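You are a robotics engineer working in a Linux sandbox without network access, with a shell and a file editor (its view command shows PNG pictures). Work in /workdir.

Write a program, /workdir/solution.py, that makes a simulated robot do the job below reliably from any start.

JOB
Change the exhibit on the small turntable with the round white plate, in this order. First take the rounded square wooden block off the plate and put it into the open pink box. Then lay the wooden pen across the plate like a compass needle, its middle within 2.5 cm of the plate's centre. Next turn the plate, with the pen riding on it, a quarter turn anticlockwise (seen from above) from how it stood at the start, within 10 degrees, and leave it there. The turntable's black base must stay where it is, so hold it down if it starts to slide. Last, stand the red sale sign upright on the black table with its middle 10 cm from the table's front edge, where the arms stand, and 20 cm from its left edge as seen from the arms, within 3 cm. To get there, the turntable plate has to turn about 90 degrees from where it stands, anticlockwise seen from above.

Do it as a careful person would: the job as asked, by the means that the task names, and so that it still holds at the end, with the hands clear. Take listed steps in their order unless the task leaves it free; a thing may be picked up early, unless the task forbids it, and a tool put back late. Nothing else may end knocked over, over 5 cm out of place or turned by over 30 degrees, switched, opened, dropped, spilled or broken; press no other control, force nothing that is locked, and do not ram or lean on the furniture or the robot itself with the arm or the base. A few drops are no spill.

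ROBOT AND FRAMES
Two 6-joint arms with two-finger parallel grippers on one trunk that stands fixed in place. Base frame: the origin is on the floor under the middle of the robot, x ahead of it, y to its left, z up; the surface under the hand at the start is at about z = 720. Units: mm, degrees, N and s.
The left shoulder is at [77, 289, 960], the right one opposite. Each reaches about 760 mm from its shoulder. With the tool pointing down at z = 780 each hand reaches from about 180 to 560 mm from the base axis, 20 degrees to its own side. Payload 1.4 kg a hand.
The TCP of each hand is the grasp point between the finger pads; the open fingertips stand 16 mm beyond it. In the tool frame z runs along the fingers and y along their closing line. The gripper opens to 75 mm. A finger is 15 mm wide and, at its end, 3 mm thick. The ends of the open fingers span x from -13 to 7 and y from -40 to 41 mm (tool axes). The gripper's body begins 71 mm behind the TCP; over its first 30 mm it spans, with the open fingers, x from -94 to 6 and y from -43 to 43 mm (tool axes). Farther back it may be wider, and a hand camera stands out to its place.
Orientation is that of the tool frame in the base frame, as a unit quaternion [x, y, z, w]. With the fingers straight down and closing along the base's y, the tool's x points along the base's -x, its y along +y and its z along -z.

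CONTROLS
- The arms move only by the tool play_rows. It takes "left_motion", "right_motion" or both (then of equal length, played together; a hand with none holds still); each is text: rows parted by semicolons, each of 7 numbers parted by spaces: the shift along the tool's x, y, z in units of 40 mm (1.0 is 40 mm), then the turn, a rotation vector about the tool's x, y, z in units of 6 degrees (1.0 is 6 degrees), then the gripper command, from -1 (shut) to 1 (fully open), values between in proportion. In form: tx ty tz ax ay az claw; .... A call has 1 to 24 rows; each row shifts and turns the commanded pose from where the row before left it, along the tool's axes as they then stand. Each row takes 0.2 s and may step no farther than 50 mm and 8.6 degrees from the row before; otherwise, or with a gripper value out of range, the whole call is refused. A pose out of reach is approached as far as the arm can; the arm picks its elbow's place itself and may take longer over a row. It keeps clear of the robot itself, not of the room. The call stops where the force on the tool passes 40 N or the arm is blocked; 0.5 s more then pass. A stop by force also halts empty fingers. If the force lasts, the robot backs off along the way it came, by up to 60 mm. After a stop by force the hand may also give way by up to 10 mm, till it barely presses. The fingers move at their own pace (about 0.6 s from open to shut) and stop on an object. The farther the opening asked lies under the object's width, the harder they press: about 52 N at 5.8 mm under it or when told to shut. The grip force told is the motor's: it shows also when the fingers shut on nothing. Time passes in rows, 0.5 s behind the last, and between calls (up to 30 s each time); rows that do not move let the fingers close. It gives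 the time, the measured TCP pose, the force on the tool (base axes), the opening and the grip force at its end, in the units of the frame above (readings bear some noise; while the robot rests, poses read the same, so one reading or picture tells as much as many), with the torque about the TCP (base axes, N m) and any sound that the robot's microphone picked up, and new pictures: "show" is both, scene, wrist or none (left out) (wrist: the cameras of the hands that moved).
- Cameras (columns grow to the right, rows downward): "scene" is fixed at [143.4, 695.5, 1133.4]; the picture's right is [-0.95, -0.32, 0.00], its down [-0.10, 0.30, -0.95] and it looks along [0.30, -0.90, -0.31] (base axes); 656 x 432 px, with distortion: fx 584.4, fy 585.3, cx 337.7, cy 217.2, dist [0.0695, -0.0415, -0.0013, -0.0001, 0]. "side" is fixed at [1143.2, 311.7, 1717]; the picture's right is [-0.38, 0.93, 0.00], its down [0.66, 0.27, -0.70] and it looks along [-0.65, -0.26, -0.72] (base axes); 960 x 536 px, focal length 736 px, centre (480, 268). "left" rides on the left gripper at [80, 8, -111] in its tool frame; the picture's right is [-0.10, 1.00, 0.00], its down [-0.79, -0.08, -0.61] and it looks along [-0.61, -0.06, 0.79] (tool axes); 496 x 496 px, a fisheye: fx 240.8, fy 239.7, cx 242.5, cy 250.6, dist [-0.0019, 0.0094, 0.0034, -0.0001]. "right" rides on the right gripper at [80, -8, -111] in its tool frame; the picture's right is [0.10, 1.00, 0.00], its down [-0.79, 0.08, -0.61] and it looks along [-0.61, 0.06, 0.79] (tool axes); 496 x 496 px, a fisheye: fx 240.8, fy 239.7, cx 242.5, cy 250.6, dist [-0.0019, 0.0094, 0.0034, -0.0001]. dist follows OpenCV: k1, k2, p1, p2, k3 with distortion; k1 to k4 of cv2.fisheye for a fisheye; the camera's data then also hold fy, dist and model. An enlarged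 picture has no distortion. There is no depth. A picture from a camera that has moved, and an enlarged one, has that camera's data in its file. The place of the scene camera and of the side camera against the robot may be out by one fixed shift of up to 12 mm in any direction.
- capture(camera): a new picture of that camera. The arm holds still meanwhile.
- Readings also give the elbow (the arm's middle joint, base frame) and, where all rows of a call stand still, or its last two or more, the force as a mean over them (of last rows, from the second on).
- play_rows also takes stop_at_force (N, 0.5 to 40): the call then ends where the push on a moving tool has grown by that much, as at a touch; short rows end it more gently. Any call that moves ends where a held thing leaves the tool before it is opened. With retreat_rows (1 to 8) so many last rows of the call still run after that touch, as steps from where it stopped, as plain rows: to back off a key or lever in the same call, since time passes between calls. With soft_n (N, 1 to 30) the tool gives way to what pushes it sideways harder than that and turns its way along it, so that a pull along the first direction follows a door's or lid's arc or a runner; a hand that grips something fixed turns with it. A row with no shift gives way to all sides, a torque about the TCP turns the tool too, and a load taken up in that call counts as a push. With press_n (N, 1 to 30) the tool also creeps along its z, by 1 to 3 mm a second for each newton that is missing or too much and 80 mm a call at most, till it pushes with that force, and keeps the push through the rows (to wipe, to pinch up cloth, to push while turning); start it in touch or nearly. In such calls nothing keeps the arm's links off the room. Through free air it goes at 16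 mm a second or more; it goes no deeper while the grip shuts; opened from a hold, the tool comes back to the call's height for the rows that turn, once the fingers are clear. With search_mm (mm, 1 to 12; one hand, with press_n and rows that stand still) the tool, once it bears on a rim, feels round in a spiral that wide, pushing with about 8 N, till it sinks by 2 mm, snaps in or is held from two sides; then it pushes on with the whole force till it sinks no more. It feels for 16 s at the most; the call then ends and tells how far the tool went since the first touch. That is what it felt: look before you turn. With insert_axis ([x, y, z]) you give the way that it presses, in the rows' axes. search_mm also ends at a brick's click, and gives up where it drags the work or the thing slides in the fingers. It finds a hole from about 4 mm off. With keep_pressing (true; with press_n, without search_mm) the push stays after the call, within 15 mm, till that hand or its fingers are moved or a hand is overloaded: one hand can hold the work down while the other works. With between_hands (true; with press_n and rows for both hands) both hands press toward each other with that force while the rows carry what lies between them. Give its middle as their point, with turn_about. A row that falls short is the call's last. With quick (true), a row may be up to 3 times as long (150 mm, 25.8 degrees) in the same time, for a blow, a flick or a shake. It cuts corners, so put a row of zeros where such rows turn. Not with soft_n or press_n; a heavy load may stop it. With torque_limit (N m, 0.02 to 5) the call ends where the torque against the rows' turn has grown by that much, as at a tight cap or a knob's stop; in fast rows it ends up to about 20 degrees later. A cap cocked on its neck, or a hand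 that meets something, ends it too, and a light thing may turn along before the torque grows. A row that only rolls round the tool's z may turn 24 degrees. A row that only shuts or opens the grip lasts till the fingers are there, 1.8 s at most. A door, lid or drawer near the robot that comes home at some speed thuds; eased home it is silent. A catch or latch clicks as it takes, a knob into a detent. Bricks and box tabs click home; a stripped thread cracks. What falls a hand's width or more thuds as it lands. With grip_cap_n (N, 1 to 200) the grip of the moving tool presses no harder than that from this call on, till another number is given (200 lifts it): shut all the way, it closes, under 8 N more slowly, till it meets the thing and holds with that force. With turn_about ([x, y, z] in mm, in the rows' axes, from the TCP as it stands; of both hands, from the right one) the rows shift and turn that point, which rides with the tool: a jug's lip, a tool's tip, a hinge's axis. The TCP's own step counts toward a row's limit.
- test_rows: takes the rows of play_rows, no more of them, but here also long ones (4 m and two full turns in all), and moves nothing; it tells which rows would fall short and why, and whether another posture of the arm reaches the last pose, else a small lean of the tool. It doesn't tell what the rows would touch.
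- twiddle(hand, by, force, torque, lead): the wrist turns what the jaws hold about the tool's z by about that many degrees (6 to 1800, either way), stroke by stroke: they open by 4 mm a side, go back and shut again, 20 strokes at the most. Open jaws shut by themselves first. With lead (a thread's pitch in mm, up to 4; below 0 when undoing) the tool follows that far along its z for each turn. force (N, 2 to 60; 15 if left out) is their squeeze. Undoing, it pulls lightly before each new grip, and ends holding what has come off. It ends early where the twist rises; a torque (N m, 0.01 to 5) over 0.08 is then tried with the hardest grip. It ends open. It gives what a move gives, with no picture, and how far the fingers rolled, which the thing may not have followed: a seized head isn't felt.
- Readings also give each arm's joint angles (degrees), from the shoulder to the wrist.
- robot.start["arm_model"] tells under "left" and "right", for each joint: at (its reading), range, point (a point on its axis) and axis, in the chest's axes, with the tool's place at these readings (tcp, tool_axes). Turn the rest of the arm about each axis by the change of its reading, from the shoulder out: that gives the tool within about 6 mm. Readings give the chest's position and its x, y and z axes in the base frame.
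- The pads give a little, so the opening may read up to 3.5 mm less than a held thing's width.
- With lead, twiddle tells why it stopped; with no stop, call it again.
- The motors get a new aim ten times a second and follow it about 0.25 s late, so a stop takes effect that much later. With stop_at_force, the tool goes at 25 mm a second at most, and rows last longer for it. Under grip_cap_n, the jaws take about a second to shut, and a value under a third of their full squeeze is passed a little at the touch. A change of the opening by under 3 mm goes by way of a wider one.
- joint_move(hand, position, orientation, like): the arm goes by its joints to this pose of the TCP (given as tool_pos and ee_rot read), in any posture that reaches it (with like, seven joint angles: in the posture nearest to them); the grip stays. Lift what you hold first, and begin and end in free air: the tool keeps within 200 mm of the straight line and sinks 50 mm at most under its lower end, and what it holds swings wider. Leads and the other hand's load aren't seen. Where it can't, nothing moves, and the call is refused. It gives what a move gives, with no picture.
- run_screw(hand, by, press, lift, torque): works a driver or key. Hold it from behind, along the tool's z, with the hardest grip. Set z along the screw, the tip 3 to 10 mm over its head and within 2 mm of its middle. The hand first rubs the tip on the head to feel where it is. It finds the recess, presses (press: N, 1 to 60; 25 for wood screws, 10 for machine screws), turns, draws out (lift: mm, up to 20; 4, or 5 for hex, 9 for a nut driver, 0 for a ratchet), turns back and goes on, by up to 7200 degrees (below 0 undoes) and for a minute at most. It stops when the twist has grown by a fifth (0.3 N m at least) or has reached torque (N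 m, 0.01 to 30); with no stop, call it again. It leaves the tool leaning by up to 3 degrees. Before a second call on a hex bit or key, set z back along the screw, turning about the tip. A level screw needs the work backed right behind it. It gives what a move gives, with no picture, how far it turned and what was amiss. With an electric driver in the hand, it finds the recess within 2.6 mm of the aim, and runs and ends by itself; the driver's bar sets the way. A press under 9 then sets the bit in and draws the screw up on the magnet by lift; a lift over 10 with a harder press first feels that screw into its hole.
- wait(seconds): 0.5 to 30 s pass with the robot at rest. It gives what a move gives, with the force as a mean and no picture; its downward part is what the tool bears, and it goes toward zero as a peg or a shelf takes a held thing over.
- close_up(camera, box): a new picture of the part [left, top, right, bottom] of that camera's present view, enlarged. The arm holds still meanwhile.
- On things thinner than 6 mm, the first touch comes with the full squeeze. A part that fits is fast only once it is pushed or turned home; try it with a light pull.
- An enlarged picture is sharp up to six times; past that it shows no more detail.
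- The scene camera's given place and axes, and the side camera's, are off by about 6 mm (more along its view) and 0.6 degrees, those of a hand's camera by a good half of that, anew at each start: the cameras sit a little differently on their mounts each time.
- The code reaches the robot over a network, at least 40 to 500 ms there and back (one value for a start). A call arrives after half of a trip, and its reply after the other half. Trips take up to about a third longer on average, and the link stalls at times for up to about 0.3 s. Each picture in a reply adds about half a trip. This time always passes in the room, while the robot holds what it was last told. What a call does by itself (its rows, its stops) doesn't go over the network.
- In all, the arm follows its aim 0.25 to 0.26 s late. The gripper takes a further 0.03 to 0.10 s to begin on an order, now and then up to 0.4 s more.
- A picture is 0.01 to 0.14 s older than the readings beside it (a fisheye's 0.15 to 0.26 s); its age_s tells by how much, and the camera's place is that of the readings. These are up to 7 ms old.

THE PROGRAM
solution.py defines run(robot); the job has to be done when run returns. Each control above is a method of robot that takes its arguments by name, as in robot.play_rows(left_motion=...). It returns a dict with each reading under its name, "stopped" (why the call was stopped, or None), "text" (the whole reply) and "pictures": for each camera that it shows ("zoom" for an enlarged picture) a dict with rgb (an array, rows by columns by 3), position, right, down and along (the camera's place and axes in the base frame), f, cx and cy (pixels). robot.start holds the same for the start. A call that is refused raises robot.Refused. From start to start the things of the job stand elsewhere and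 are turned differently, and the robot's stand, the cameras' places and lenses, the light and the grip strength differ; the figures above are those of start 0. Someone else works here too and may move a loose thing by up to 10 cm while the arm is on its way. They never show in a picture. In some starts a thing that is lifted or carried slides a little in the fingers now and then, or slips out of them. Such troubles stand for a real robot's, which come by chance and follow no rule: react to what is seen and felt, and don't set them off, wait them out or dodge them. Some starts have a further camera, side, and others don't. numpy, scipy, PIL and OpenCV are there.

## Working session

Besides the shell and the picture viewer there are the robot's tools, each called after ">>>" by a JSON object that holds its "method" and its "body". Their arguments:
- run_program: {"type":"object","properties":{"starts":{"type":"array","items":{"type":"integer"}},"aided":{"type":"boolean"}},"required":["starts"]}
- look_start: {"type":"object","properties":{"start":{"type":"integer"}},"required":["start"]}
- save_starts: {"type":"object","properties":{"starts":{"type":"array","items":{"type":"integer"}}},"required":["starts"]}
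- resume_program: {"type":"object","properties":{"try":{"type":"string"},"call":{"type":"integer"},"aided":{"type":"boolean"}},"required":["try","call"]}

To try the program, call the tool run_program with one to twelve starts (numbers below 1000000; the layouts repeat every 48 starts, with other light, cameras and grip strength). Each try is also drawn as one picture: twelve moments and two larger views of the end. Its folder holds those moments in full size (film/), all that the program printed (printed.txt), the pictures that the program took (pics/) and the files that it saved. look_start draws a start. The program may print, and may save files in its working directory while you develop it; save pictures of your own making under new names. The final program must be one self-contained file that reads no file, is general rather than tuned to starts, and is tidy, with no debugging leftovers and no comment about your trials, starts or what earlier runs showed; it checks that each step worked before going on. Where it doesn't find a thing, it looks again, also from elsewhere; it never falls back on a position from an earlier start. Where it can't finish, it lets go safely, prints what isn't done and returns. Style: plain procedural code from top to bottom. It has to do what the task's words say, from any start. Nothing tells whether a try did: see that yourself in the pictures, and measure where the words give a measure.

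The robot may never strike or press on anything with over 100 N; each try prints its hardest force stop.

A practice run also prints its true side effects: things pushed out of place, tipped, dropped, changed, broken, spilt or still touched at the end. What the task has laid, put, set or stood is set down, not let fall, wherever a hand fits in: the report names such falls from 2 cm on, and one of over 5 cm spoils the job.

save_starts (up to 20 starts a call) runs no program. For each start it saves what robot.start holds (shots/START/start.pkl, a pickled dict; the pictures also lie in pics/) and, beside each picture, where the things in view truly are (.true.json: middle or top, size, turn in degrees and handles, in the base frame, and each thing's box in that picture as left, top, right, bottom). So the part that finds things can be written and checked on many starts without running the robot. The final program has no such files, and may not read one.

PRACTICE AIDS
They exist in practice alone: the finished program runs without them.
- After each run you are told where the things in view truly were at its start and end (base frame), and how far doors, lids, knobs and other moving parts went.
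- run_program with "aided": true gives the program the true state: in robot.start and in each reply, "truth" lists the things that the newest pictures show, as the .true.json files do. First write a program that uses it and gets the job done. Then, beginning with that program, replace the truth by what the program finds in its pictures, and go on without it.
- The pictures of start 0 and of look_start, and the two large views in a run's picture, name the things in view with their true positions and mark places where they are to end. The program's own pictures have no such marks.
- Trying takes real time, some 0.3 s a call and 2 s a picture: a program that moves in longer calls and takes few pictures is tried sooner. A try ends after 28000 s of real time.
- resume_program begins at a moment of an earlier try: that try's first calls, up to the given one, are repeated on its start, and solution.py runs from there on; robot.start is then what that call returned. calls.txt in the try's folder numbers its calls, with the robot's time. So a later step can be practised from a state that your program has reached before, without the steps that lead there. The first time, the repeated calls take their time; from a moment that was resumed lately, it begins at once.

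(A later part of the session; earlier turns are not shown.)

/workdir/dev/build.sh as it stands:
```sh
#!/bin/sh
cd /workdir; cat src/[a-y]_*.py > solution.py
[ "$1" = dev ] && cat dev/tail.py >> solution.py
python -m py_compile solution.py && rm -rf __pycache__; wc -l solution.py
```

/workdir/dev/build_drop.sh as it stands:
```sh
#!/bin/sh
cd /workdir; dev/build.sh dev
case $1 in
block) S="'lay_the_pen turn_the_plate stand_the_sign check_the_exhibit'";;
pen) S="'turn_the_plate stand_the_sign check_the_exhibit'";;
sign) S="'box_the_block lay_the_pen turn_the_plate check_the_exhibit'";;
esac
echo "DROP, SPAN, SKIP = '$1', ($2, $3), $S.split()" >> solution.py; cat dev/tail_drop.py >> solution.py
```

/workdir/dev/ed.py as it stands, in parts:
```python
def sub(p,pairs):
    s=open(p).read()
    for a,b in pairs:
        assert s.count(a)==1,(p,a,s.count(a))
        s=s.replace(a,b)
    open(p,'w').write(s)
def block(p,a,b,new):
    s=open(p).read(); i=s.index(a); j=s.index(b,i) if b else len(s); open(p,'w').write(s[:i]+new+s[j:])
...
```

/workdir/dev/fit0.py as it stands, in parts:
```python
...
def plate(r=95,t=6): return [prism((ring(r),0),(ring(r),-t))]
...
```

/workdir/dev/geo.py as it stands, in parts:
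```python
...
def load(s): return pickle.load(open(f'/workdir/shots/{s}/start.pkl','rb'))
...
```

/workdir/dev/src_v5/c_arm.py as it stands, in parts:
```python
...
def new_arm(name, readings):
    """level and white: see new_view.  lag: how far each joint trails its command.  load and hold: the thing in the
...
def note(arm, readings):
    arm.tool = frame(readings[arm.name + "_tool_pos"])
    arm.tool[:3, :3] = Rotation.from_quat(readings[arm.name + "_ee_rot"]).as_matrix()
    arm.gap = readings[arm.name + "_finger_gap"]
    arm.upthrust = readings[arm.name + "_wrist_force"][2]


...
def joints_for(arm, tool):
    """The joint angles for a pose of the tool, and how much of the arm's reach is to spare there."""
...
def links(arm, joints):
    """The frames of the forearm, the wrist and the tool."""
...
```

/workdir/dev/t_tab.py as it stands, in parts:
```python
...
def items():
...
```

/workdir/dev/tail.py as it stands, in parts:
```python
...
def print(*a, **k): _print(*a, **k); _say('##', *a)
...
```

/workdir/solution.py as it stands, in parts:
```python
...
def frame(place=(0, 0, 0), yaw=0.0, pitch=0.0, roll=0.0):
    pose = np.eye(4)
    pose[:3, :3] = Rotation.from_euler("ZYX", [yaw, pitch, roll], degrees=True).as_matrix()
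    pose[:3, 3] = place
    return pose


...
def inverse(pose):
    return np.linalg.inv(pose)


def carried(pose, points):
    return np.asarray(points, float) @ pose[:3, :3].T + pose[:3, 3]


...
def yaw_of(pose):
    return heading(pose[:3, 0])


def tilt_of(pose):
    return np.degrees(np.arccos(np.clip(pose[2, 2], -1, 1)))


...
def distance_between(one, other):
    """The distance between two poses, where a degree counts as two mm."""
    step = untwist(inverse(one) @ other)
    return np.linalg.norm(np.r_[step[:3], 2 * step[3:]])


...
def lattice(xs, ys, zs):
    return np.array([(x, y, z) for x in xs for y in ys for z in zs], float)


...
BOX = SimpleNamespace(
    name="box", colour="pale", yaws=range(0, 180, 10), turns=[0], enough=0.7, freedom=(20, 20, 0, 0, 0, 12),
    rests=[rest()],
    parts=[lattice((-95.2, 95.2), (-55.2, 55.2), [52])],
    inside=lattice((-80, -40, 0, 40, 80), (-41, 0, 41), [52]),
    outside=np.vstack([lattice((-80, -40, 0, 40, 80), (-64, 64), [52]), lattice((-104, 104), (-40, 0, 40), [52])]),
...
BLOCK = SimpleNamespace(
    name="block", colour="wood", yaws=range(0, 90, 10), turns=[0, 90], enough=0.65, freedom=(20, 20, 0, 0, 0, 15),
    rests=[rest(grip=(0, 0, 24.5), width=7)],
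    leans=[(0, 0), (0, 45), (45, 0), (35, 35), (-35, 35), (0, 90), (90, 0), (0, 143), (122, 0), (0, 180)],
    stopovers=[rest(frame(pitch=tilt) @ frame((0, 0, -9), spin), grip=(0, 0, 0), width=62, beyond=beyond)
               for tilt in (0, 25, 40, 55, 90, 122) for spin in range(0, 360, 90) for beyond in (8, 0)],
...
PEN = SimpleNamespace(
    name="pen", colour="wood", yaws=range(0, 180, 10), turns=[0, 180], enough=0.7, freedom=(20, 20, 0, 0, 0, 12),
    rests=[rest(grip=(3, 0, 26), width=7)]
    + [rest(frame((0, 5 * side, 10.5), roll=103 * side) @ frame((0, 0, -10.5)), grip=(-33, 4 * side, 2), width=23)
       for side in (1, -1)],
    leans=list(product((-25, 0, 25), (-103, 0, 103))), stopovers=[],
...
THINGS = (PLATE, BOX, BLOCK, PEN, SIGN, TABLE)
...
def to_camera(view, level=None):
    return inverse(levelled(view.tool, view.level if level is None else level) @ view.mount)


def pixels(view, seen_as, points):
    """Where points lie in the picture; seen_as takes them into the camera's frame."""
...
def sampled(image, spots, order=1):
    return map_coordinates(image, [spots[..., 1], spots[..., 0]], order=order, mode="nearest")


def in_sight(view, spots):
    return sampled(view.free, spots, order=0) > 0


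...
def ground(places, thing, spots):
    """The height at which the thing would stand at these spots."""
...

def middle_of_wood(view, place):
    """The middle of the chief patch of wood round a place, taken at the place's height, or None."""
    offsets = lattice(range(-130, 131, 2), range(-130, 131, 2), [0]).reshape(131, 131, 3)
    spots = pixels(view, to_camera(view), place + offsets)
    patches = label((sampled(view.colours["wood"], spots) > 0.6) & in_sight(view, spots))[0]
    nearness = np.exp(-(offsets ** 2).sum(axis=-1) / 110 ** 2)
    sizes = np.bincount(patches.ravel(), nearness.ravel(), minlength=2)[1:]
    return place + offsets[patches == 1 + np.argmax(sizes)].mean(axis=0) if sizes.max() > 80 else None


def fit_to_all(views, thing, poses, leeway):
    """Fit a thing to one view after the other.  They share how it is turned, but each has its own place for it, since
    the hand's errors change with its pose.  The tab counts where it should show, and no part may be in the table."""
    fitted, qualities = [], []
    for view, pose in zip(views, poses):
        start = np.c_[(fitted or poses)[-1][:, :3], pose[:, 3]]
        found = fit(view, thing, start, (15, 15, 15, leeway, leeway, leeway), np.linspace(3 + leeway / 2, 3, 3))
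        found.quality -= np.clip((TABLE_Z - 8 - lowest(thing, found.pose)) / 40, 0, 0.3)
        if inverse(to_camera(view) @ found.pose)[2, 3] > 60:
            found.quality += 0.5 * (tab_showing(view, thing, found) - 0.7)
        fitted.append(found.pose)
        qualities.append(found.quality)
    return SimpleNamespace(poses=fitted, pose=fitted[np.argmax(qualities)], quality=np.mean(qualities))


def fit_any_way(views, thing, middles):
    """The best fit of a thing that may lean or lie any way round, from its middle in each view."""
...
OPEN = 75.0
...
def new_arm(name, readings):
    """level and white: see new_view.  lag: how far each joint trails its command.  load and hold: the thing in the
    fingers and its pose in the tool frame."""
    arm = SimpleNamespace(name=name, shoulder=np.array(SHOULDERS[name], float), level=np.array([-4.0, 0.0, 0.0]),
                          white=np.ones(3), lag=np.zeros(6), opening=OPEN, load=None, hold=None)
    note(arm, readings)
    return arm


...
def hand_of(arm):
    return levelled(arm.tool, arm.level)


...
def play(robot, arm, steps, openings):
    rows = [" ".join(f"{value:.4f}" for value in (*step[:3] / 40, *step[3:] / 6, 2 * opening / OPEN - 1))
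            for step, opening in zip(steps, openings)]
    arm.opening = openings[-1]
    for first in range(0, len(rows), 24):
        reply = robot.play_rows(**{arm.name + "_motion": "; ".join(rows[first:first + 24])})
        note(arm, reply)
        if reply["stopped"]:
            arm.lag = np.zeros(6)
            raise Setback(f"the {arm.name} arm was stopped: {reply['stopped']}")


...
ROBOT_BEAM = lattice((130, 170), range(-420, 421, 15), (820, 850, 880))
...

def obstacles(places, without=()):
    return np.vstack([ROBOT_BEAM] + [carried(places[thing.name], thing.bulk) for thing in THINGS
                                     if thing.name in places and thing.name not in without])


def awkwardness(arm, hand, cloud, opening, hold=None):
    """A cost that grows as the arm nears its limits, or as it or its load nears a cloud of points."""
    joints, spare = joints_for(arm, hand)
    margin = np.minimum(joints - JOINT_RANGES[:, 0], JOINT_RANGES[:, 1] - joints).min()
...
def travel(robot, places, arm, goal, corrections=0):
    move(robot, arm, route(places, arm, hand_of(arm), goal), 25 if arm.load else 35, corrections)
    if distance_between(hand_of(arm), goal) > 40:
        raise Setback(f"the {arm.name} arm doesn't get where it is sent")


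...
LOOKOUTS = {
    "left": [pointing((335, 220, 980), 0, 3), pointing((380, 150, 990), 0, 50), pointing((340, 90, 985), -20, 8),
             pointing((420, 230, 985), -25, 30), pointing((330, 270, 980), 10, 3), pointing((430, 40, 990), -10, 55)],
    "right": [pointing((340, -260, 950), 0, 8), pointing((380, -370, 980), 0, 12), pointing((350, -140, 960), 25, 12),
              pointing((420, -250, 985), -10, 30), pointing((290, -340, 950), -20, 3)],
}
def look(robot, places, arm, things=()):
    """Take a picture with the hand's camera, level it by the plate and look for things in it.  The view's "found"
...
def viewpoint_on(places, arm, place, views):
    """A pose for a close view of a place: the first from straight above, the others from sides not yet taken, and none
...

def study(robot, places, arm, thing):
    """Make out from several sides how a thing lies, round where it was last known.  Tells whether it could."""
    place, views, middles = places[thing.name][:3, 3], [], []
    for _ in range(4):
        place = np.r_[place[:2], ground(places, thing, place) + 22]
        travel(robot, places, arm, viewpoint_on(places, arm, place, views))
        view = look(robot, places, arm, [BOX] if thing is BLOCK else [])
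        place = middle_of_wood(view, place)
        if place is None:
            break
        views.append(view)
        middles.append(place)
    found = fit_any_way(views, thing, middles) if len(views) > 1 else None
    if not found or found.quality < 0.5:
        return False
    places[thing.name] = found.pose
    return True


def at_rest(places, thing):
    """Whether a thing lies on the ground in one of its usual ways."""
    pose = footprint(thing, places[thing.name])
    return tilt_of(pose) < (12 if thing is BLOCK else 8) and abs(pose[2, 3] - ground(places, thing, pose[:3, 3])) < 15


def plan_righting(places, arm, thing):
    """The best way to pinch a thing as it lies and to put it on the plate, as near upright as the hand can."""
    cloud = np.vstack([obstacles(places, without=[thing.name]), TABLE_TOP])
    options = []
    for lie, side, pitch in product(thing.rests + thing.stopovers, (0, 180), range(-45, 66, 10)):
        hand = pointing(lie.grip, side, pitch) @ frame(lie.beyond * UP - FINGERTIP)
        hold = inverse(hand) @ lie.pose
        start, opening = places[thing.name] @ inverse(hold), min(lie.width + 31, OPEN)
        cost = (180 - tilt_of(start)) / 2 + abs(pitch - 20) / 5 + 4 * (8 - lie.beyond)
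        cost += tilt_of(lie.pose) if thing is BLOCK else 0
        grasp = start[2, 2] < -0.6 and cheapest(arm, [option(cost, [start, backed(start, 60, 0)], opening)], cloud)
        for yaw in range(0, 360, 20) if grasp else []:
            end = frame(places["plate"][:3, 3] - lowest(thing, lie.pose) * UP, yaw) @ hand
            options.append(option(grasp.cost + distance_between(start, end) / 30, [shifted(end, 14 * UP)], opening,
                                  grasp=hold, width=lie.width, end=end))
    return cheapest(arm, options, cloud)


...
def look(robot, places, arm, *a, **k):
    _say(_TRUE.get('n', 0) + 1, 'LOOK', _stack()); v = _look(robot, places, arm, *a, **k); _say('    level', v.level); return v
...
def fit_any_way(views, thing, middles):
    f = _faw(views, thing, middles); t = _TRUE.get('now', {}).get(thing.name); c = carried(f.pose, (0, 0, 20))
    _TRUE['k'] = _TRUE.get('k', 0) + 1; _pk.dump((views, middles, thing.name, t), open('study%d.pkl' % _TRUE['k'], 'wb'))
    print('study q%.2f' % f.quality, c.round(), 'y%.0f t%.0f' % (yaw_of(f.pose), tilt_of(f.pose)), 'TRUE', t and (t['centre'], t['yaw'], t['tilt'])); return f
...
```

```bash
cd /workdir; ls runs/028_start157 runs/028_start157/film; head -40 runs/028_start157/trace.txt
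```

```text
runs/028_start157:
calls.txt
film
film.png
log.pkl
pics
printed.txt
solution.py
study1.pkl
study2.pkl
study3.pkl
study4.pkl
study5.pkl
trace.txt

runs/028_start157/film:
00_0s.png
01_12s.png
02_35s.png
03_47s.png
04_59s.png
05_90s.png
06_107s.png
07_140s.png
08_163s.png
09_184s.png
10_227s.png
11_250s.png
1-1 r survey>travel>move 1 [ 340 -260  950] y0 p8 err [ 0.9 -1.8  0.4] 0.3 gap 75.1 F [3 1 1]
2 LOOK survey
    plate q0.92 at [ 435.5 -104.9  762. ] yaw -0 tilt 0  TRUE [430.0, -100.0, 758.0] yaw None tilt None 0.0
    box q0.99 at [ 407.4 -316.6  720. ] yaw 75 tilt 0  TRUE [408.0, -314.0, 746.0] yaw 78.0 tilt 0 
    level [ 3.3 -1.8 -2.5]
3-3 r survey>park>travel>move 1 [ 320 -310  980] y0 p15 err [0.  1.8 0.6] 0.4 gap 75.1 F [ 3  2 -1]
4-4 l survey>travel>move 1 [335 220 980] y0 p3 err [ 3.5  0.4 -0.6] 0.3 gap 75.1 F [ 4 -2  0]
5 LOOK survey
    plate q0.90 at [450.5 -79.9 762. ] yaw -0 tilt 0  TRUE [430.0, -100.0, 758.0] yaw None tilt None 0.0
    table q0.82 at [201.1 315.  720. ] yaw 5 tilt 0
    pen q0.98 at [349.1 189.7 720. ] yaw 5 tilt 0  TRUE [349.0, 183.0, 741.0] yaw 0.0 tilt 0 
    sign q0.19 NOT FOUND  TRUE [603.0, 53.0, 805.0] yaw -90.0 tilt 0 
    level [-3.9 -1.1 -1.7]
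6-6 l survey>travel>move 1 [380 150 990] y0 p50 err [-4.3 -0.1  0.1] 0.4 gap 75.1 F [ 3 -2  2]
7 LOOK survey
    plate q0.98 at [444.1 -85.8 762. ] yaw -0 tilt 0  TRUE [430.0, -100.0, 758.0] yaw None tilt None 0.0
    sign q0.99 at [611.   73.8 720. ] yaw 95 tilt 0  TRUE [603.0, 53.0, 805.0] yaw -90.0 tilt 0 
    level [-0.1  2.2 -1.6]
8-8 l survey>read_plate>travel>move 1 [443 -85 894] y-45 p25 err [ 0.2  0.5 -1.2] 0.5 gap 75.1 F [-5  6 -1]
9 LOOK survey>read_plate
    plate q0.94 at [427.7 -94.2 762. ] yaw -0 tilt 0  TRUE [430.0, -100.0, 758.0] yaw None tilt None 0.0
    block q0.81 at [ 430.  -107.3  762. ] yaw 93 tilt 0  TRUE [430.0, -110.0, 782.0] yaw -90.0 tilt 0 
    level [ 0.1 -0.1 -2.5]
11-11 l box_the_block>find>take_over>park>travel>move 2 [320 310 980] y0 p15 err [ 0.8  2.  -1.9] 0.1 gap 75.1 F [-4  0 -2]
12 LOOK box_the_block>find>locate
    plate q0.95 at [ 437.3 -106.   762. ] yaw -0 tilt 0  TRUE [430.0, -100.0, 758.0] yaw None tilt None 0.0
    box q0.99 at [ 409.8 -315.9  720. ] yaw 76 tilt 0  TRUE [408.0, -314.0, 746.0] yaw 78.0 tilt 0 
    level [ 4.3 -2.4 -2.2]
13 LOOK box_the_block>transfer>find>locate
    plate q0.94 at [ 437.4 -106.1  762. ] yaw -0 tilt 0  TRUE [430.0, -100.0, 758.0] yaw None tilt None 0.0
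    block q0.80 at [ 441.9 -111.7  762. ] yaw 95 tilt 0  TRUE [430.0, -110.0, 782.0] yaw -90.0 tilt 0 
    level [ 4.7 -2.3 -2.1]
14-16 r box_the_block>transfer>pick_up>advance>advance>move 13 [ 444 -133  872] y95 p35 err [-0.1 -1.  -1.1] 0.2 gap 75.1 F [-2  0 -1]
17 LOOK box_the_block>transfer>pick_up
    plate q0.96 at [ 427.1 -102.3  762. ] yaw -0 tilt 0  TRUE [430.0, -100.0, 758.0] yaw None tilt None 0.2
    block q0.89 at [474.5 -99.5 762. ] yaw 85 tilt 0  TRUE [477.0, -103.0, 782.0] yaw -93.0 tilt 0 
    level [ 3.9 -1.9 -4.7]
18-19 r box_the_block>transfer>pick_up>advance>advance>move 2 [ 473 -120  872] y85 p35 err [-0.5  0.9 -0.4] 0.4 gap 75.1 F [1 0 1]
20 LOOK box_the_block>transfer>pick_up
    plate q0.97 at [426.9 -98.7 762. ] yaw -0 tilt 0  TRUE [430.0, -100.0, 758.0] yaw None tilt None 0.2
```

View /workdir/runs/028_start157/film.png

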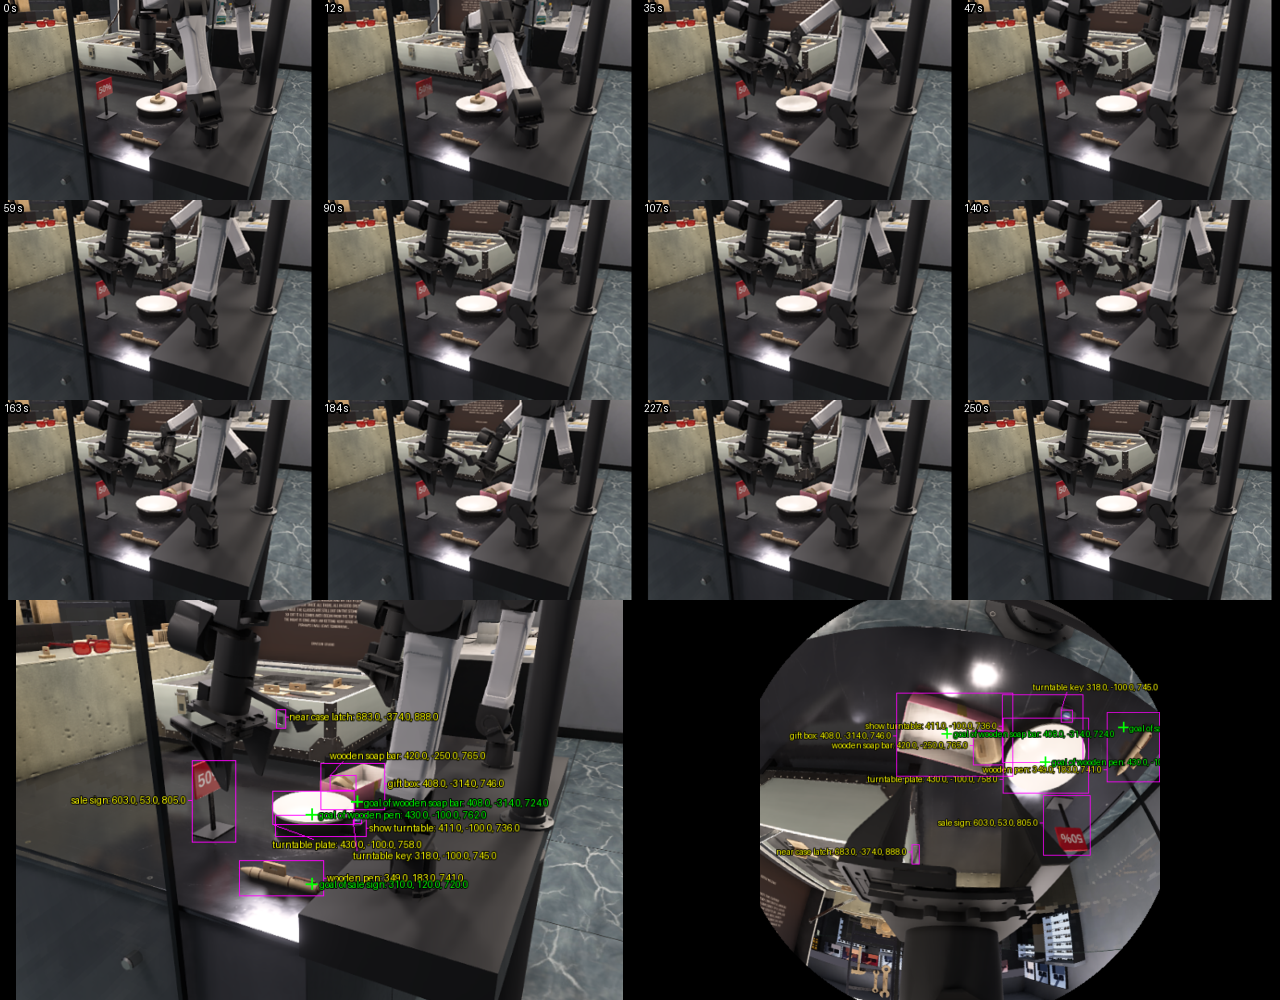

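```bash
cd /workdir; cat > dev/t157.py <<'E'
import pickle, sys
exec(open('src/a_head.py').read()); exec(open('src/b_see.py').read()); exec(open('src/c_arm.py').read())
np.set_printoptions(precision=1, suppress=True, linewidth=200)
start, log = pickle.load(open('runs/028_start157/log.pkl','rb'))
arm = new_arm('right', start)
for n in (76,77,79,80,81,93,94,96,97):
    name, kw, rep = log[n-1]
    note(arm, rep)
    j,_ = joints_for(arm, arm.tool)
    f,w,t = links(arm,j)
    print(n, name, rep['stopped'], '\n  joints', rep['right_joint angles'], 'elbow', rep['right_elbow'], 'wrist', w[:3,3], 'tool', t[:3,3], 'z', t[:3,2], 'y', t[:3,1], 'F', rep['right_wrist_force'])
E
python dev/t157.py; sed -n 40,72p runs/028_start157/trace.txt; cat runs/028_start157/printed.txt | tail -20
```

```text
76 play_rows None 
  joints [-10.1, 50.2, 0.0, 69.5, 77.6, 52.1, -58.9] elbow [279.1, -339.2, 1129.1] wrist [ 517.7 -381.5 1059.7] tool [ 442.4 -294.5  848.3] z [-0.1  0.6 -0.8] y [-0.6  0.5  0.6] F [-7.2, 2.9, 4.5]
77 play_rows None 
  joints [-10.1, 50.3, 0.0, 69.6, 77.6, 52.6, -59.0] elbow [280.0, -338.8, 1129.0] wrist [ 518.2 -381.6 1059. ] tool [ 441.8 -295.9  847.1] z [-0.1  0.6 -0.8] y [-0.6  0.5  0.6] F [-5.3, 4.5, 7.4]
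79 play_rows None 
  joints [-9.7, 51.4, 0.0, 68.7, 77.7, 51.7, -57.5] elbow [283.0, -337.9, 1125.0] wrist [ 521.4 -379.5 1053.9] tool [ 443.3 -290.8  844.5] z [-0.1  0.7 -0.7] y [-0.6  0.5  0.6] F [-10.0, 3.0, 16.0]
80 play_rows stopped in row 5 (right hand): the arm was blocked; the commanded pose is now the measured one 
  joints [-9.7, 50.3, 0.0, 69.6, 75.7, 51.7, -57.1] elbow [280.1, -338.0, 1128.0] wrist [ 518.8 -378.4 1058.2] tool [ 448.  -291.1  845.6] z [-0.1  0.6 -0.8] y [-0.6  0.5  0.6] F [0.5, -0.4, 1.8]
81 play_rows None 
  joints [-9.7, 50.3, 0.0, 69.6, 75.7, 51.8, -56.9] elbow [280.1, -337.2, 1129.0] wrist [ 518.4 -378.2 1058.4] tool [ 447.9 -291.2  845.6] z [-0.1  0.6 -0.8] y [-0.6  0.5  0.5] F [0.5, 0.2, 1.9]
93 play_rows None 
  joints [-10.2, 50.4, 0.0, 69.1, 78.1, 52.4, -58.7] elbow [280.0, -339.1, 1128.0] wrist [ 518.9 -382.2 1060.3] tool [ 442.3 -295.7  849. ] z [-0.1  0.6 -0.8] y [-0.6  0.5  0.6] F [-2.2, 2.5, 4.0]
94 play_rows None 
  joints [-10.2, 50.5, 0.0, 69.1, 78.1, 52.4, -59.0] elbow [280.0, -339.8, 1128.0] wrist [ 519.  -382.6 1059.4] tool [ 442.1 -296.1  848.1] z [-0.1  0.6 -0.8] y [-0.6  0.5  0.6] F [-5.2, 3.9, 7.8]
96 play_rows None 
  joints [-9.8, 51.7, 0.0, 68.0, 78.3, 51.8, -57.3] elbow [284.1, -339.0, 1124.1] wrist [ 522.8 -380.  1054.7] tool [ 443.9 -291.5  845.4] z [-0.1  0.7 -0.7] y [-0.6  0.5  0.6] F [-9.2, 1.1, 16.6]
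97 play_rows stopped in row 3 (right hand): the arm was blocked (forearm on something outside); the commanded pose is now the measured one 
  joints [-9.9, 50.8, 0.0, 68.5, 77.4, 51.8, -57.3] elbow [281.0, -338.0, 1127.0] wrist [ 520.8 -379.8 1059.5] tool [ 446.8 -292.2  848.1] z [-0.1  0.6 -0.8] y [-0.6  0.5  0.6] F [1.6, 0.1, 2.2]
    plate q0.97 at [426.9 -98.7 762. ] yaw -0 tilt 0  TRUE [430.0, -100.0, 758.0] yaw None tilt None 0.2
    block q0.88 at [473.9 -96.5 762. ] yaw 86 tilt 0  TRUE [477.0, -103.0, 782.0] yaw -93.0 tilt 0 
    level [ 4.  -1.6 -4.8]
21-21 r box_the_block>transfer>pick_up>move 1 [ 473 -103  826] y86 p35 err [-0.8  0.1 -1.5] 0.5 gap 51.0 F [-1  0  1]
22-22 r box_the_block>transfer>pick_up>move 1 [ 473 -103  801] y86 p35 err [-0.   0.2  0.9] 0.2 gap 51.0 F [1 0 2]
24-25 r box_the_block>transfer>pick_up>move 1 [ 472 -103  836] y86 p35 err [0.4 0.2 1.5] 0.2 gap 6.2 F [-1 -1 -3]
26 LOOK box_the_block>transfer>carry
    held q0.74/0.94 [470.3 -96.9 800.7] yaw 86 tilt 2 change [-0.9  3.8  2.2 -0.2  2.5  0.4] TRUE ([475.0, -102.0, 818.0], -92.0, 0)
    plate q0.94 at [426.9 -98.6 762. ] yaw -0 tilt 0  TRUE [430.0, -100.0, 758.0] yaw None tilt None 0.3
    level [ 2.  -1.8 -4.9]
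## DROPPED at 125 ([420.0, -250.0, 765.0], -160.0, 56)
27-28 r box_the_block>transfer>carry>advance>advance>move 12 [ 402 -319  835] y-2 p37 err [16.2 53.9  0.4] 21.6 gap 0.0 F [2 1 0]
## setback: dropped
30-30 r clear_hands>let_go>move 1 [ 413 -267  914] y20 p37 err [ 2.2 -0.6  1. ] 0.5 gap 75.1 F [-1  0 -3]
31-31 r clear_hands>park>travel>move 1 [ 320 -310  980] y0 p15 err [-1.5  1.3  0.3] 0.1 gap 75.1 F [ 0  1 -2]
33-33 r set_to_rights>study>travel>move 1 [ 467 -224  828] y40 p10 err [-0.1 -1.2  2.1] 0.1 gap 75.1 F [-12  -2   0]
34 LOOK set_to_rights>study
    plate q0.91 at [434.1 -98.8 762. ] yaw -0 tilt 0  TRUE [430.0, -100.0, 758.0] yaw None tilt None 0.3
    box q0.76 at [ 401.9 -309.1  720. ] yaw 75 tilt 0  TRUE [408.0, -314.0, 746.0] yaw 78.0 tilt 0 
    level [ 3.3 -0.7 -3.8]
35-35 r set_to_rights>study>travel>move 1 [ 417 -235  844] y40 p25 err [-0.8  0.3 -3. ] 0.3 gap 75.1 F [6 1 0]
36 LOOK set_to_rights>study
    plate q0.98 at [432.7 -99.9 762. ] yaw -0 tilt 0  TRUE [430.0, -100.0, 758.0] yaw None tilt None 0.3
    box q0.78 at [ 404.3 -310.2  720. ] yaw 76 tilt 0  TRUE [408.0, -314.0, 746.0] yaw 78.0 tilt 0 
    level [ 5.3 -2.2 -3.2]
37-37 r set_to_rights>study>travel>move 1 [ 437 -250  842] y-80 p10 err [2.  1.  1.2] 0.1 gap 75.1 F [-1  1  1]
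38 LOOK set_to_rights>study
    plate q0.99 at [ 441.7 -107.3  762. ] yaw -0 tilt 0  TRUE [430.0, -100.0, 758.0] yaw None tilt None 0.3
    box q0.89 at [ 409.  -317.4  720. ] yaw 75 tilt 0  TRUE [408.0, -314.0, 746.0] yaw 78.0 tilt 0 
    level [ 4.  -1.4 -2.6]
39-40 r set_to_rights>study>travel>move 8 [ 428 -263  844] y100 p25 err [-0.  -1.4  0.8] 0.3 gap 75.1 F [-4  1  0]
41 LOOK set_to_rights>study
    plate q0.92 at [ 432.5 -102.1  762. ] yaw -0 tilt 0  TRUE [430.0, -100.0, 758.0] yaw None tilt None 0.3
DROPPED at 125 ([420.0, -250.0, 765.0], -160.0, 56)
setback: dropped
study q1.02 [ 413. -245.  762.] y17 t57 TRUE ([420.0, -250.0, 765.0], -160.0, 56)
  plan cost 98 width 7 grasp lean 40, release tilt 0 lean 25
setback: the right arm was stopped: stopped in row 3 (right hand): the arm was blocked (forearm on something outside); the commanded pose is now the measured one
study q1.05 [ 415. -244.  763.] y17 t57 TRUE ([420.0, -250.0, 765.0], -160.0, 56)
  plan cost 84 width 7 grasp lean 41, release tilt 0 lean 25
setback: the right arm was stopped: stopped in row 3 (right hand): the arm was blocked (forearm on something outside); the commanded pose is now the measured one
study q1.01 [ 424. -247.  761.] y-163 t57 TRUE ([420.0, -250.0, 765.0], -160.0, 56)
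  plan cost 109 width 7 grasp lean 40, release tilt 0 lean 25
setback: the right arm was stopped: stopped in row 5 (right hand): the arm was blocked; the commanded pose is now the measured one
study q1.01 [ 424. -247.  761.] y-162 t56 TRUE ([420.0, -250.0, 765.0], -160.0, 56)
  plan cost 108 width 7 grasp lean 40, release tilt 0 lean 25
setback: the right arm was stopped: stopped in row 3 (right hand): the arm was blocked (forearm on something outside); the commanded pose is now the measured one
study q1.02 [ 424. -246.  762.] y17 t57 TRUE ([420.0, -250.0, 765.0], -160.0, 56)
  plan cost 106 width 7 grasp lean 40, release tilt 0 lean 25
setback: the right arm was stopped: stopped in row 5 (right hand): the arm was blocked; the commanded pose is now the measured one
not done: box the block,  skip,  skip,  skip,  skip
calls 116 pictures 35 cpu 66
```

```bash
cd /workdir; cat dev/tail_drop.py; for s in 158 160; do echo == $s; grep -n -A14 DROPPED runs/028_start$s/trace.txt | cut -c1-200; done
python - <<'E'
import json,glob,numpy as np
ys=set()
for f in sorted(glob.glob('shots/*/pics/*.true.json')):
    t=json.load(open(f)); t=t if isinstance(t,list) else t.get('things',t)
    d={o['name']:o for o in t if isinstance(o,dict)}
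    if 'turntable plate' in d and 'turntable key' in d:
        a,b=d['turntable plate'],d['turntable key']
        ka=[k for k in ('centre','middle','top') if k in a][0]; kb=[k for k in ('centre','middle','top') if k in b][0]
        ys.add(tuple(np.round(np.array(b[kb])-a[ka])))
print(ys)
E
```

```text
_play, _advance, _D = play, advance, {}
def advance(robot, places, arm, goal, leg):
    if arm.load and arm.load.name == DROP and 'done' not in _D and 'at' not in _D:
        _D['at'] = np.random.default_rng().uniform(*SPAN) * apart(goal, hand_of(arm)); _D['from'] = arm.tool.copy()
    _advance(robot, places, arm, goal, leg)
def play(robot, arm, steps, openings):
    if 'at' in _D and 'done' not in _D:
        p = arm.tool
        for k, s in enumerate(steps):
            p = p @ twist(s)
            if apart(p, _D['from']) > _D['at'] + 25:
                _D['done'] = 1; n = min(len(steps), k + 3); rows = list(steps[:n]); op = [0] * k + [16] * (n - k)
                try: _play(robot, arm, rows, op)
                except Setback: pass
                _play(robot, arm, np.zeros((3, 6)), [0] * 3)
                t = [t for t in _LOG[-1][2].get('truth', []) if _NAMES.get(t['name']) == DROP and 'centre' in t]
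                print('DROPPED at', round(_D['at']), t and (t[0]['centre'], t[0]['yaw'], t[0]['tilt']))
                raise Setback('dropped')
    _play(robot, arm, steps, openings)
def _skip(*a, **k): pass
for _n in SKIP: globals()[_n] = _skip
== 158
50:## DROPPED at 243 ([401.0, -203.0, 738.0], 167.0, 143)
51-25-26 r box_the_block>transfer>carry>advance>advance>move 19 [ 408 -388  837] y-7 p35 err [ 7.  59.2  0.1] 15.5 gap 0.0 F [ 4 -1 -1]
52-## setback: dropped
53-28-28 r clear_hands>let_go>move 1 [ 410 -331  915] y8 p36 err [-3.8  1.3  0.7] 0.6 gap 74.7 F [ 0  1 -2]
54-29-29 r clear_hands>park>travel>move 1 [ 320 -310  980] y0 p15 err [ 0.6 -0.1  0.9] 0.3 gap 74.7 F [-1  1 -3]
55-31-31 r set_to_rights>study>travel>move 1 [ 451 -283  828] y60 p10 err [0.7 0.3 1.6] 0.4 gap 74.7 F [-5 -1  0]
56-32 LOOK set_to_rights>study
57-    plate q0.37 NOT FOUND  TRUE [430.0, -50.0, 758.0] yaw None tilt None -0.0
58-    box q0.96 at [ 414.  -389.7  720. ] yaw 77 tilt 0  TRUE [413.0, -390.0, 746.0] yaw -103.0 tilt 0 
59-    level [ 2.6  0.9 -1.4]
60-33 LOOK box_the_block>find>locate
61-    plate q0.36 NOT FOUND  TRUE [430.0, -50.0, 758.0] yaw None tilt None -0.0
62-    box q0.96 at [ 414.3 -389.5  720. ] yaw 77 tilt 0  TRUE [413.0, -390.0, 746.0] yaw -103.0 tilt 0 
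63-    level [ 2.9  1.  -1.6]
64-34 LOOK box_the_block>transfer>find>locate
== 160
45:## DROPPED at 243 ([365.0, -207.0, 738.0], -130.0, 143)
46-25-26 r box_the_block>transfer>carry>advance>advance>move 18 [ 381 -415  840] y-10 p35 err [ 4.9 39.3  1. ] 11.2 gap 0.0 F [ 2  0 -1]
47-## setback: dropped
48-28-28 r clear_hands>let_go>move 1 [ 381 -376  920] y1 p35 err [-2.1  1.4  2. ] 0.2 gap 74.8 F [-2  1 -2]
49-29-29 r clear_hands>park>travel>move 1 [ 320 -310  980] y0 p15 err [-2.7  0.1 -1.4] 0.5 gap 74.8 F [-4 -2 -2]
50-31-31 r set_to_rights>study>travel>move 1 [ 423 -326  828] y60 p10 err [ 1.4 -2.8  2.5] 0.4 gap 74.8 F [-4 -2  1]
51-32 LOOK set_to_rights>study
52-    plate q0.33 NOT FOUND  TRUE [430.0, -50.0, 758.0] yaw None tilt None -0.0
53-    box q0.98 at [ 389.8 -413.7  720. ] yaw 85 tilt 0  TRUE [387.0, -414.0, 746.0] yaw 83.0 tilt 0 
54-    level [-1.4  1.8 -1.7]
55-33 LOOK box_the_block>find>locate
56-    plate q0.32 NOT FOUND  TRUE [430.0, -50.0, 758.0] yaw None tilt None -0.0
57-    box q0.99 at [ 389.8 -413.8  720. ] yaw 85 tilt 0  TRUE [387.0, -414.0, 746.0] yaw 83.0 tilt 0 
58-    level [-1.5  1.8 -1.8]
59-34 LOOK box_the_block>transfer>find>locate
{(np.float64(-112.0), np.float64(0.0), np.float64(-13.0))}
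```

```bash
cd /workdir; cp -r src dev/src_v6; cat dev/ed.py; cat > /tmp/e1.py <<'E'
exec(open('dev/ed.py').read())
sub(C, [('''def obstacles(places, without=()):
    return np.vstack([ROBOT_BEAM] + [carried(places[thing.name], thing.bulk) for thing in THINGS
                                     if thing.name in places and thing.name not in without])
''','''def obstacles(places, without=()):
    """Points on what the arms keep away from.  They stand square to the table: any turn that it seems to have is the
    hand's own error, and is taken out about the plate."""
    poses = {name: pose for name, pose in places.items() if name not in without}
    if "table" in poses and "plate" in places:
        poses["table"] = places["plate"] @ frame(yaw=-yaw_of(poses["table"])) @ inverse(places["plate"]) @ poses["table"]
    return np.vstack([ROBOT_BEAM] + [carried(poses[thing.name], thing.bulk) for thing in THINGS if thing.name in poses])
'''),
('''    fingers and its pose in the tool frame."""''','''    fingers and its pose in the tool frame.  stops: the poses where the hand has run into something."""'''),
('''opening=OPEN, load=None, hold=None)
    note''','''opening=OPEN, load=None, hold=None, stops=[])
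    note'''),
('''            arm.lag = np.zeros(6)
            raise''','''            arm.lag = np.zeros(6)
            arm.stops += [] if arm.load else [hand_of(arm)]
            raise'''),
])
block(B, 'def middle_of_wood', 'def fit_to_all', '''def middle_of_wood(view, place, others):
    """The middle of the chief patch of wood round a place, taken at the place's height, or None.  others are points on
    wooden things that aren't meant."""
    offsets = lattice(range(-210, 211, 3), range(-210, 211, 3), [0]).reshape(141, 141, 3)
    spots = pixels(view, to_camera(view), place + offsets)
    meant = (np.linalg.norm((place + offsets)[:, :, None, :2] - others[:, :2], axis=-1) > 35).all(axis=-1)
    patches = label((sampled(view.colours["wood"], spots) > 0.6) & in_sight(view, spots) & meant)[0]
    nearness = np.exp(-(offsets ** 2).sum(axis=-1) / 130 ** 2)
    sizes = np.bincount(patches.ravel(), nearness.ravel(), minlength=2)[1:]
    return place + offsets[patches == 1 + np.argmax(sizes)].mean(axis=0) if sizes.max() > 35 else None


''')
block(D, 'def study', 'def at_rest', '''def study(robot, places, arm, thing):
    """Make out from several sides how a thing lies, round where it was last known.  Where a close view doesn't show
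    it, the lookouts are tried.  Tells whether it could be made out."""
    other = PEN if thing is BLOCK else BLOCK
    others = carried(places[other.name], other.bulk) if other.name in places else np.zeros((0, 3))
    place, views, middles, lookouts, lost = places[thing.name][:3, 3], [], [], LOOKOUTS[arm.name][:3], False
    while len(views) < 4 and (lookouts or not lost):
        place = np.r_[place[:2], ground(places, thing, place) + 22]
        travel(robot, places, arm, lookouts.pop(0) if lost else viewpoint_on(places, arm, place, views))
        view = look(robot, places, arm, [BOX] if thing is BLOCK else [])
        middle = middle_of_wood(view, place, others)
        if middle is not None:
            place = middle
            if not lost:
                views.append(view)
                middles.append(middle)
        lost = middle is None
    found = fit_any_way(views, thing, middles) if len(views) > 1 else None
    if not found or found.quality < 0.5:
        return False
    places[thing.name] = found.pose
    return True


''')
sub(D, [('''        cost += tilt_of(lie.pose) if thing is BLOCK else 0
''','''        cost += tilt_of(lie.pose) if thing is BLOCK else 0
        cost += sum(max(0, 130 - distance_between(start, stop)) for stop in arm.stops)
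''')])
E
python /tmp/e1.py; dev/build.sh; awk 'length>120' solution.py
```

```text
def sub(p,pairs):
    s=open(p).read()
    for a,b in pairs:
        assert s.count(a)==1,(p,a,s.count(a))
        s=s.replace(a,b)
    open(p,'w').write(s)
def block(p,a,b,new):
    s=open(p).read(); i=s.index(a); j=s.index(b,i) if b else len(s); open(p,'w').write(s[:i]+new+s[j:])
A,B,C,D=('/workdir/src/'+n for n in('a_head.py','b_see.py','c_arm.py','d_job.py'))
1329 solution.py
        poses["table"] = places["plate"] @ frame(yaw=-yaw_of(poses["table"])) @ inverse(places["plate"]) @ poses["table"]
```

```bash
cd /workdir; cat > /tmp/e2.py <<'E'
exec(open('dev/ed.py').read())
sub(C, [('''        poses["table"] = places["plate"] @ frame(yaw=-yaw_of(poses["table"])) @ inverse(places["plate"]) @ poses["table"]
''','''        plate, table = places["plate"], places["table"]
        poses["table"] = plate @ frame(yaw=-yaw_of(table)) @ inverse(plate) @ table
''')])
block(B, 'def middle_of_wood', 'def fit_to_all', '''def lying_at(places, thing, place):
    """About where the middle of the block or the pen is, if it lies at this place."""
    return np.r_[place[:2], ground(places, thing, place) + 22]


def middle_of_wood(view, places, thing, place):
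    """The middle of the chief patch of wood round a place, taken at the place's height, or None.  The other wooden
    thing doesn't count."""
    points = place + lattice(range(-210, 211, 3), range(-210, 211, 3), [0]).reshape(141, 141, 3)
    spots = pixels(view, to_camera(view), points)
    wood = (sampled(view.colours["wood"], spots) > 0.6) & in_sight(view, spots)
    other = PEN if thing is BLOCK else BLOCK
    for point in carried(places[other.name], other.bulk) if other.name in places else []:
        wood &= np.linalg.norm(points[..., :2] - point[:2], axis=-1) > 35
    patches = label(wood)[0]
    nearness = np.exp(-((points - place) ** 2).sum(axis=-1) / 130 ** 2)
    sizes = np.bincount(patches.ravel(), nearness.ravel(), minlength=2)[1:]
    return points[patches == 1 + np.argmax(sizes)].mean(axis=0) if sizes.max() > 35 else None


''')
block(D, 'def study', 'def at_rest', '''def trace(robot, places, arm, thing):
    """Where a thing has got to, seen from close above its last known place or else from the lookouts, or None."""
    place = lying_at(places, thing, places[thing.name][:3, 3])
    for lookout in [viewpoint_on(places, arm, place, [])] + LOOKOUTS[arm.name]:
        travel(robot, places, arm, lookout)
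        middle = middle_of_wood(look(robot, places, arm), places, thing, place)
        if middle is not None:
            return middle
    return None


def study(robot, places, arm, thing):
    """Make out from several sides how a thing lies.  Tells whether it could."""
    middle, views, middles = trace(robot, places, arm, thing), [], []
    while middle is not None and len(views) < 4:
        place = lying_at(places, thing, middle)
        travel(robot, places, arm, viewpoint_on(places, arm, place, views))
        view = look(robot, places, arm, [BOX] if thing is BLOCK else [])
        middle = middle_of_wood(view, places, thing, place)
        if middle is not None:
            views.append(view)
            middles.append(middle)
    found = fit_any_way(views, thing, middles) if len(views) > 1 else None
    if not found or found.quality < 0.5:
        return False
    places[thing.name] = found.pose
    return True


''')
E
python /tmp/e2.py; dev/build.sh; awk 'length>120' solution.py; dev/build_drop.sh pen 0.25 0.85
```

```text
1343 solution.py
1407 solution.py
```

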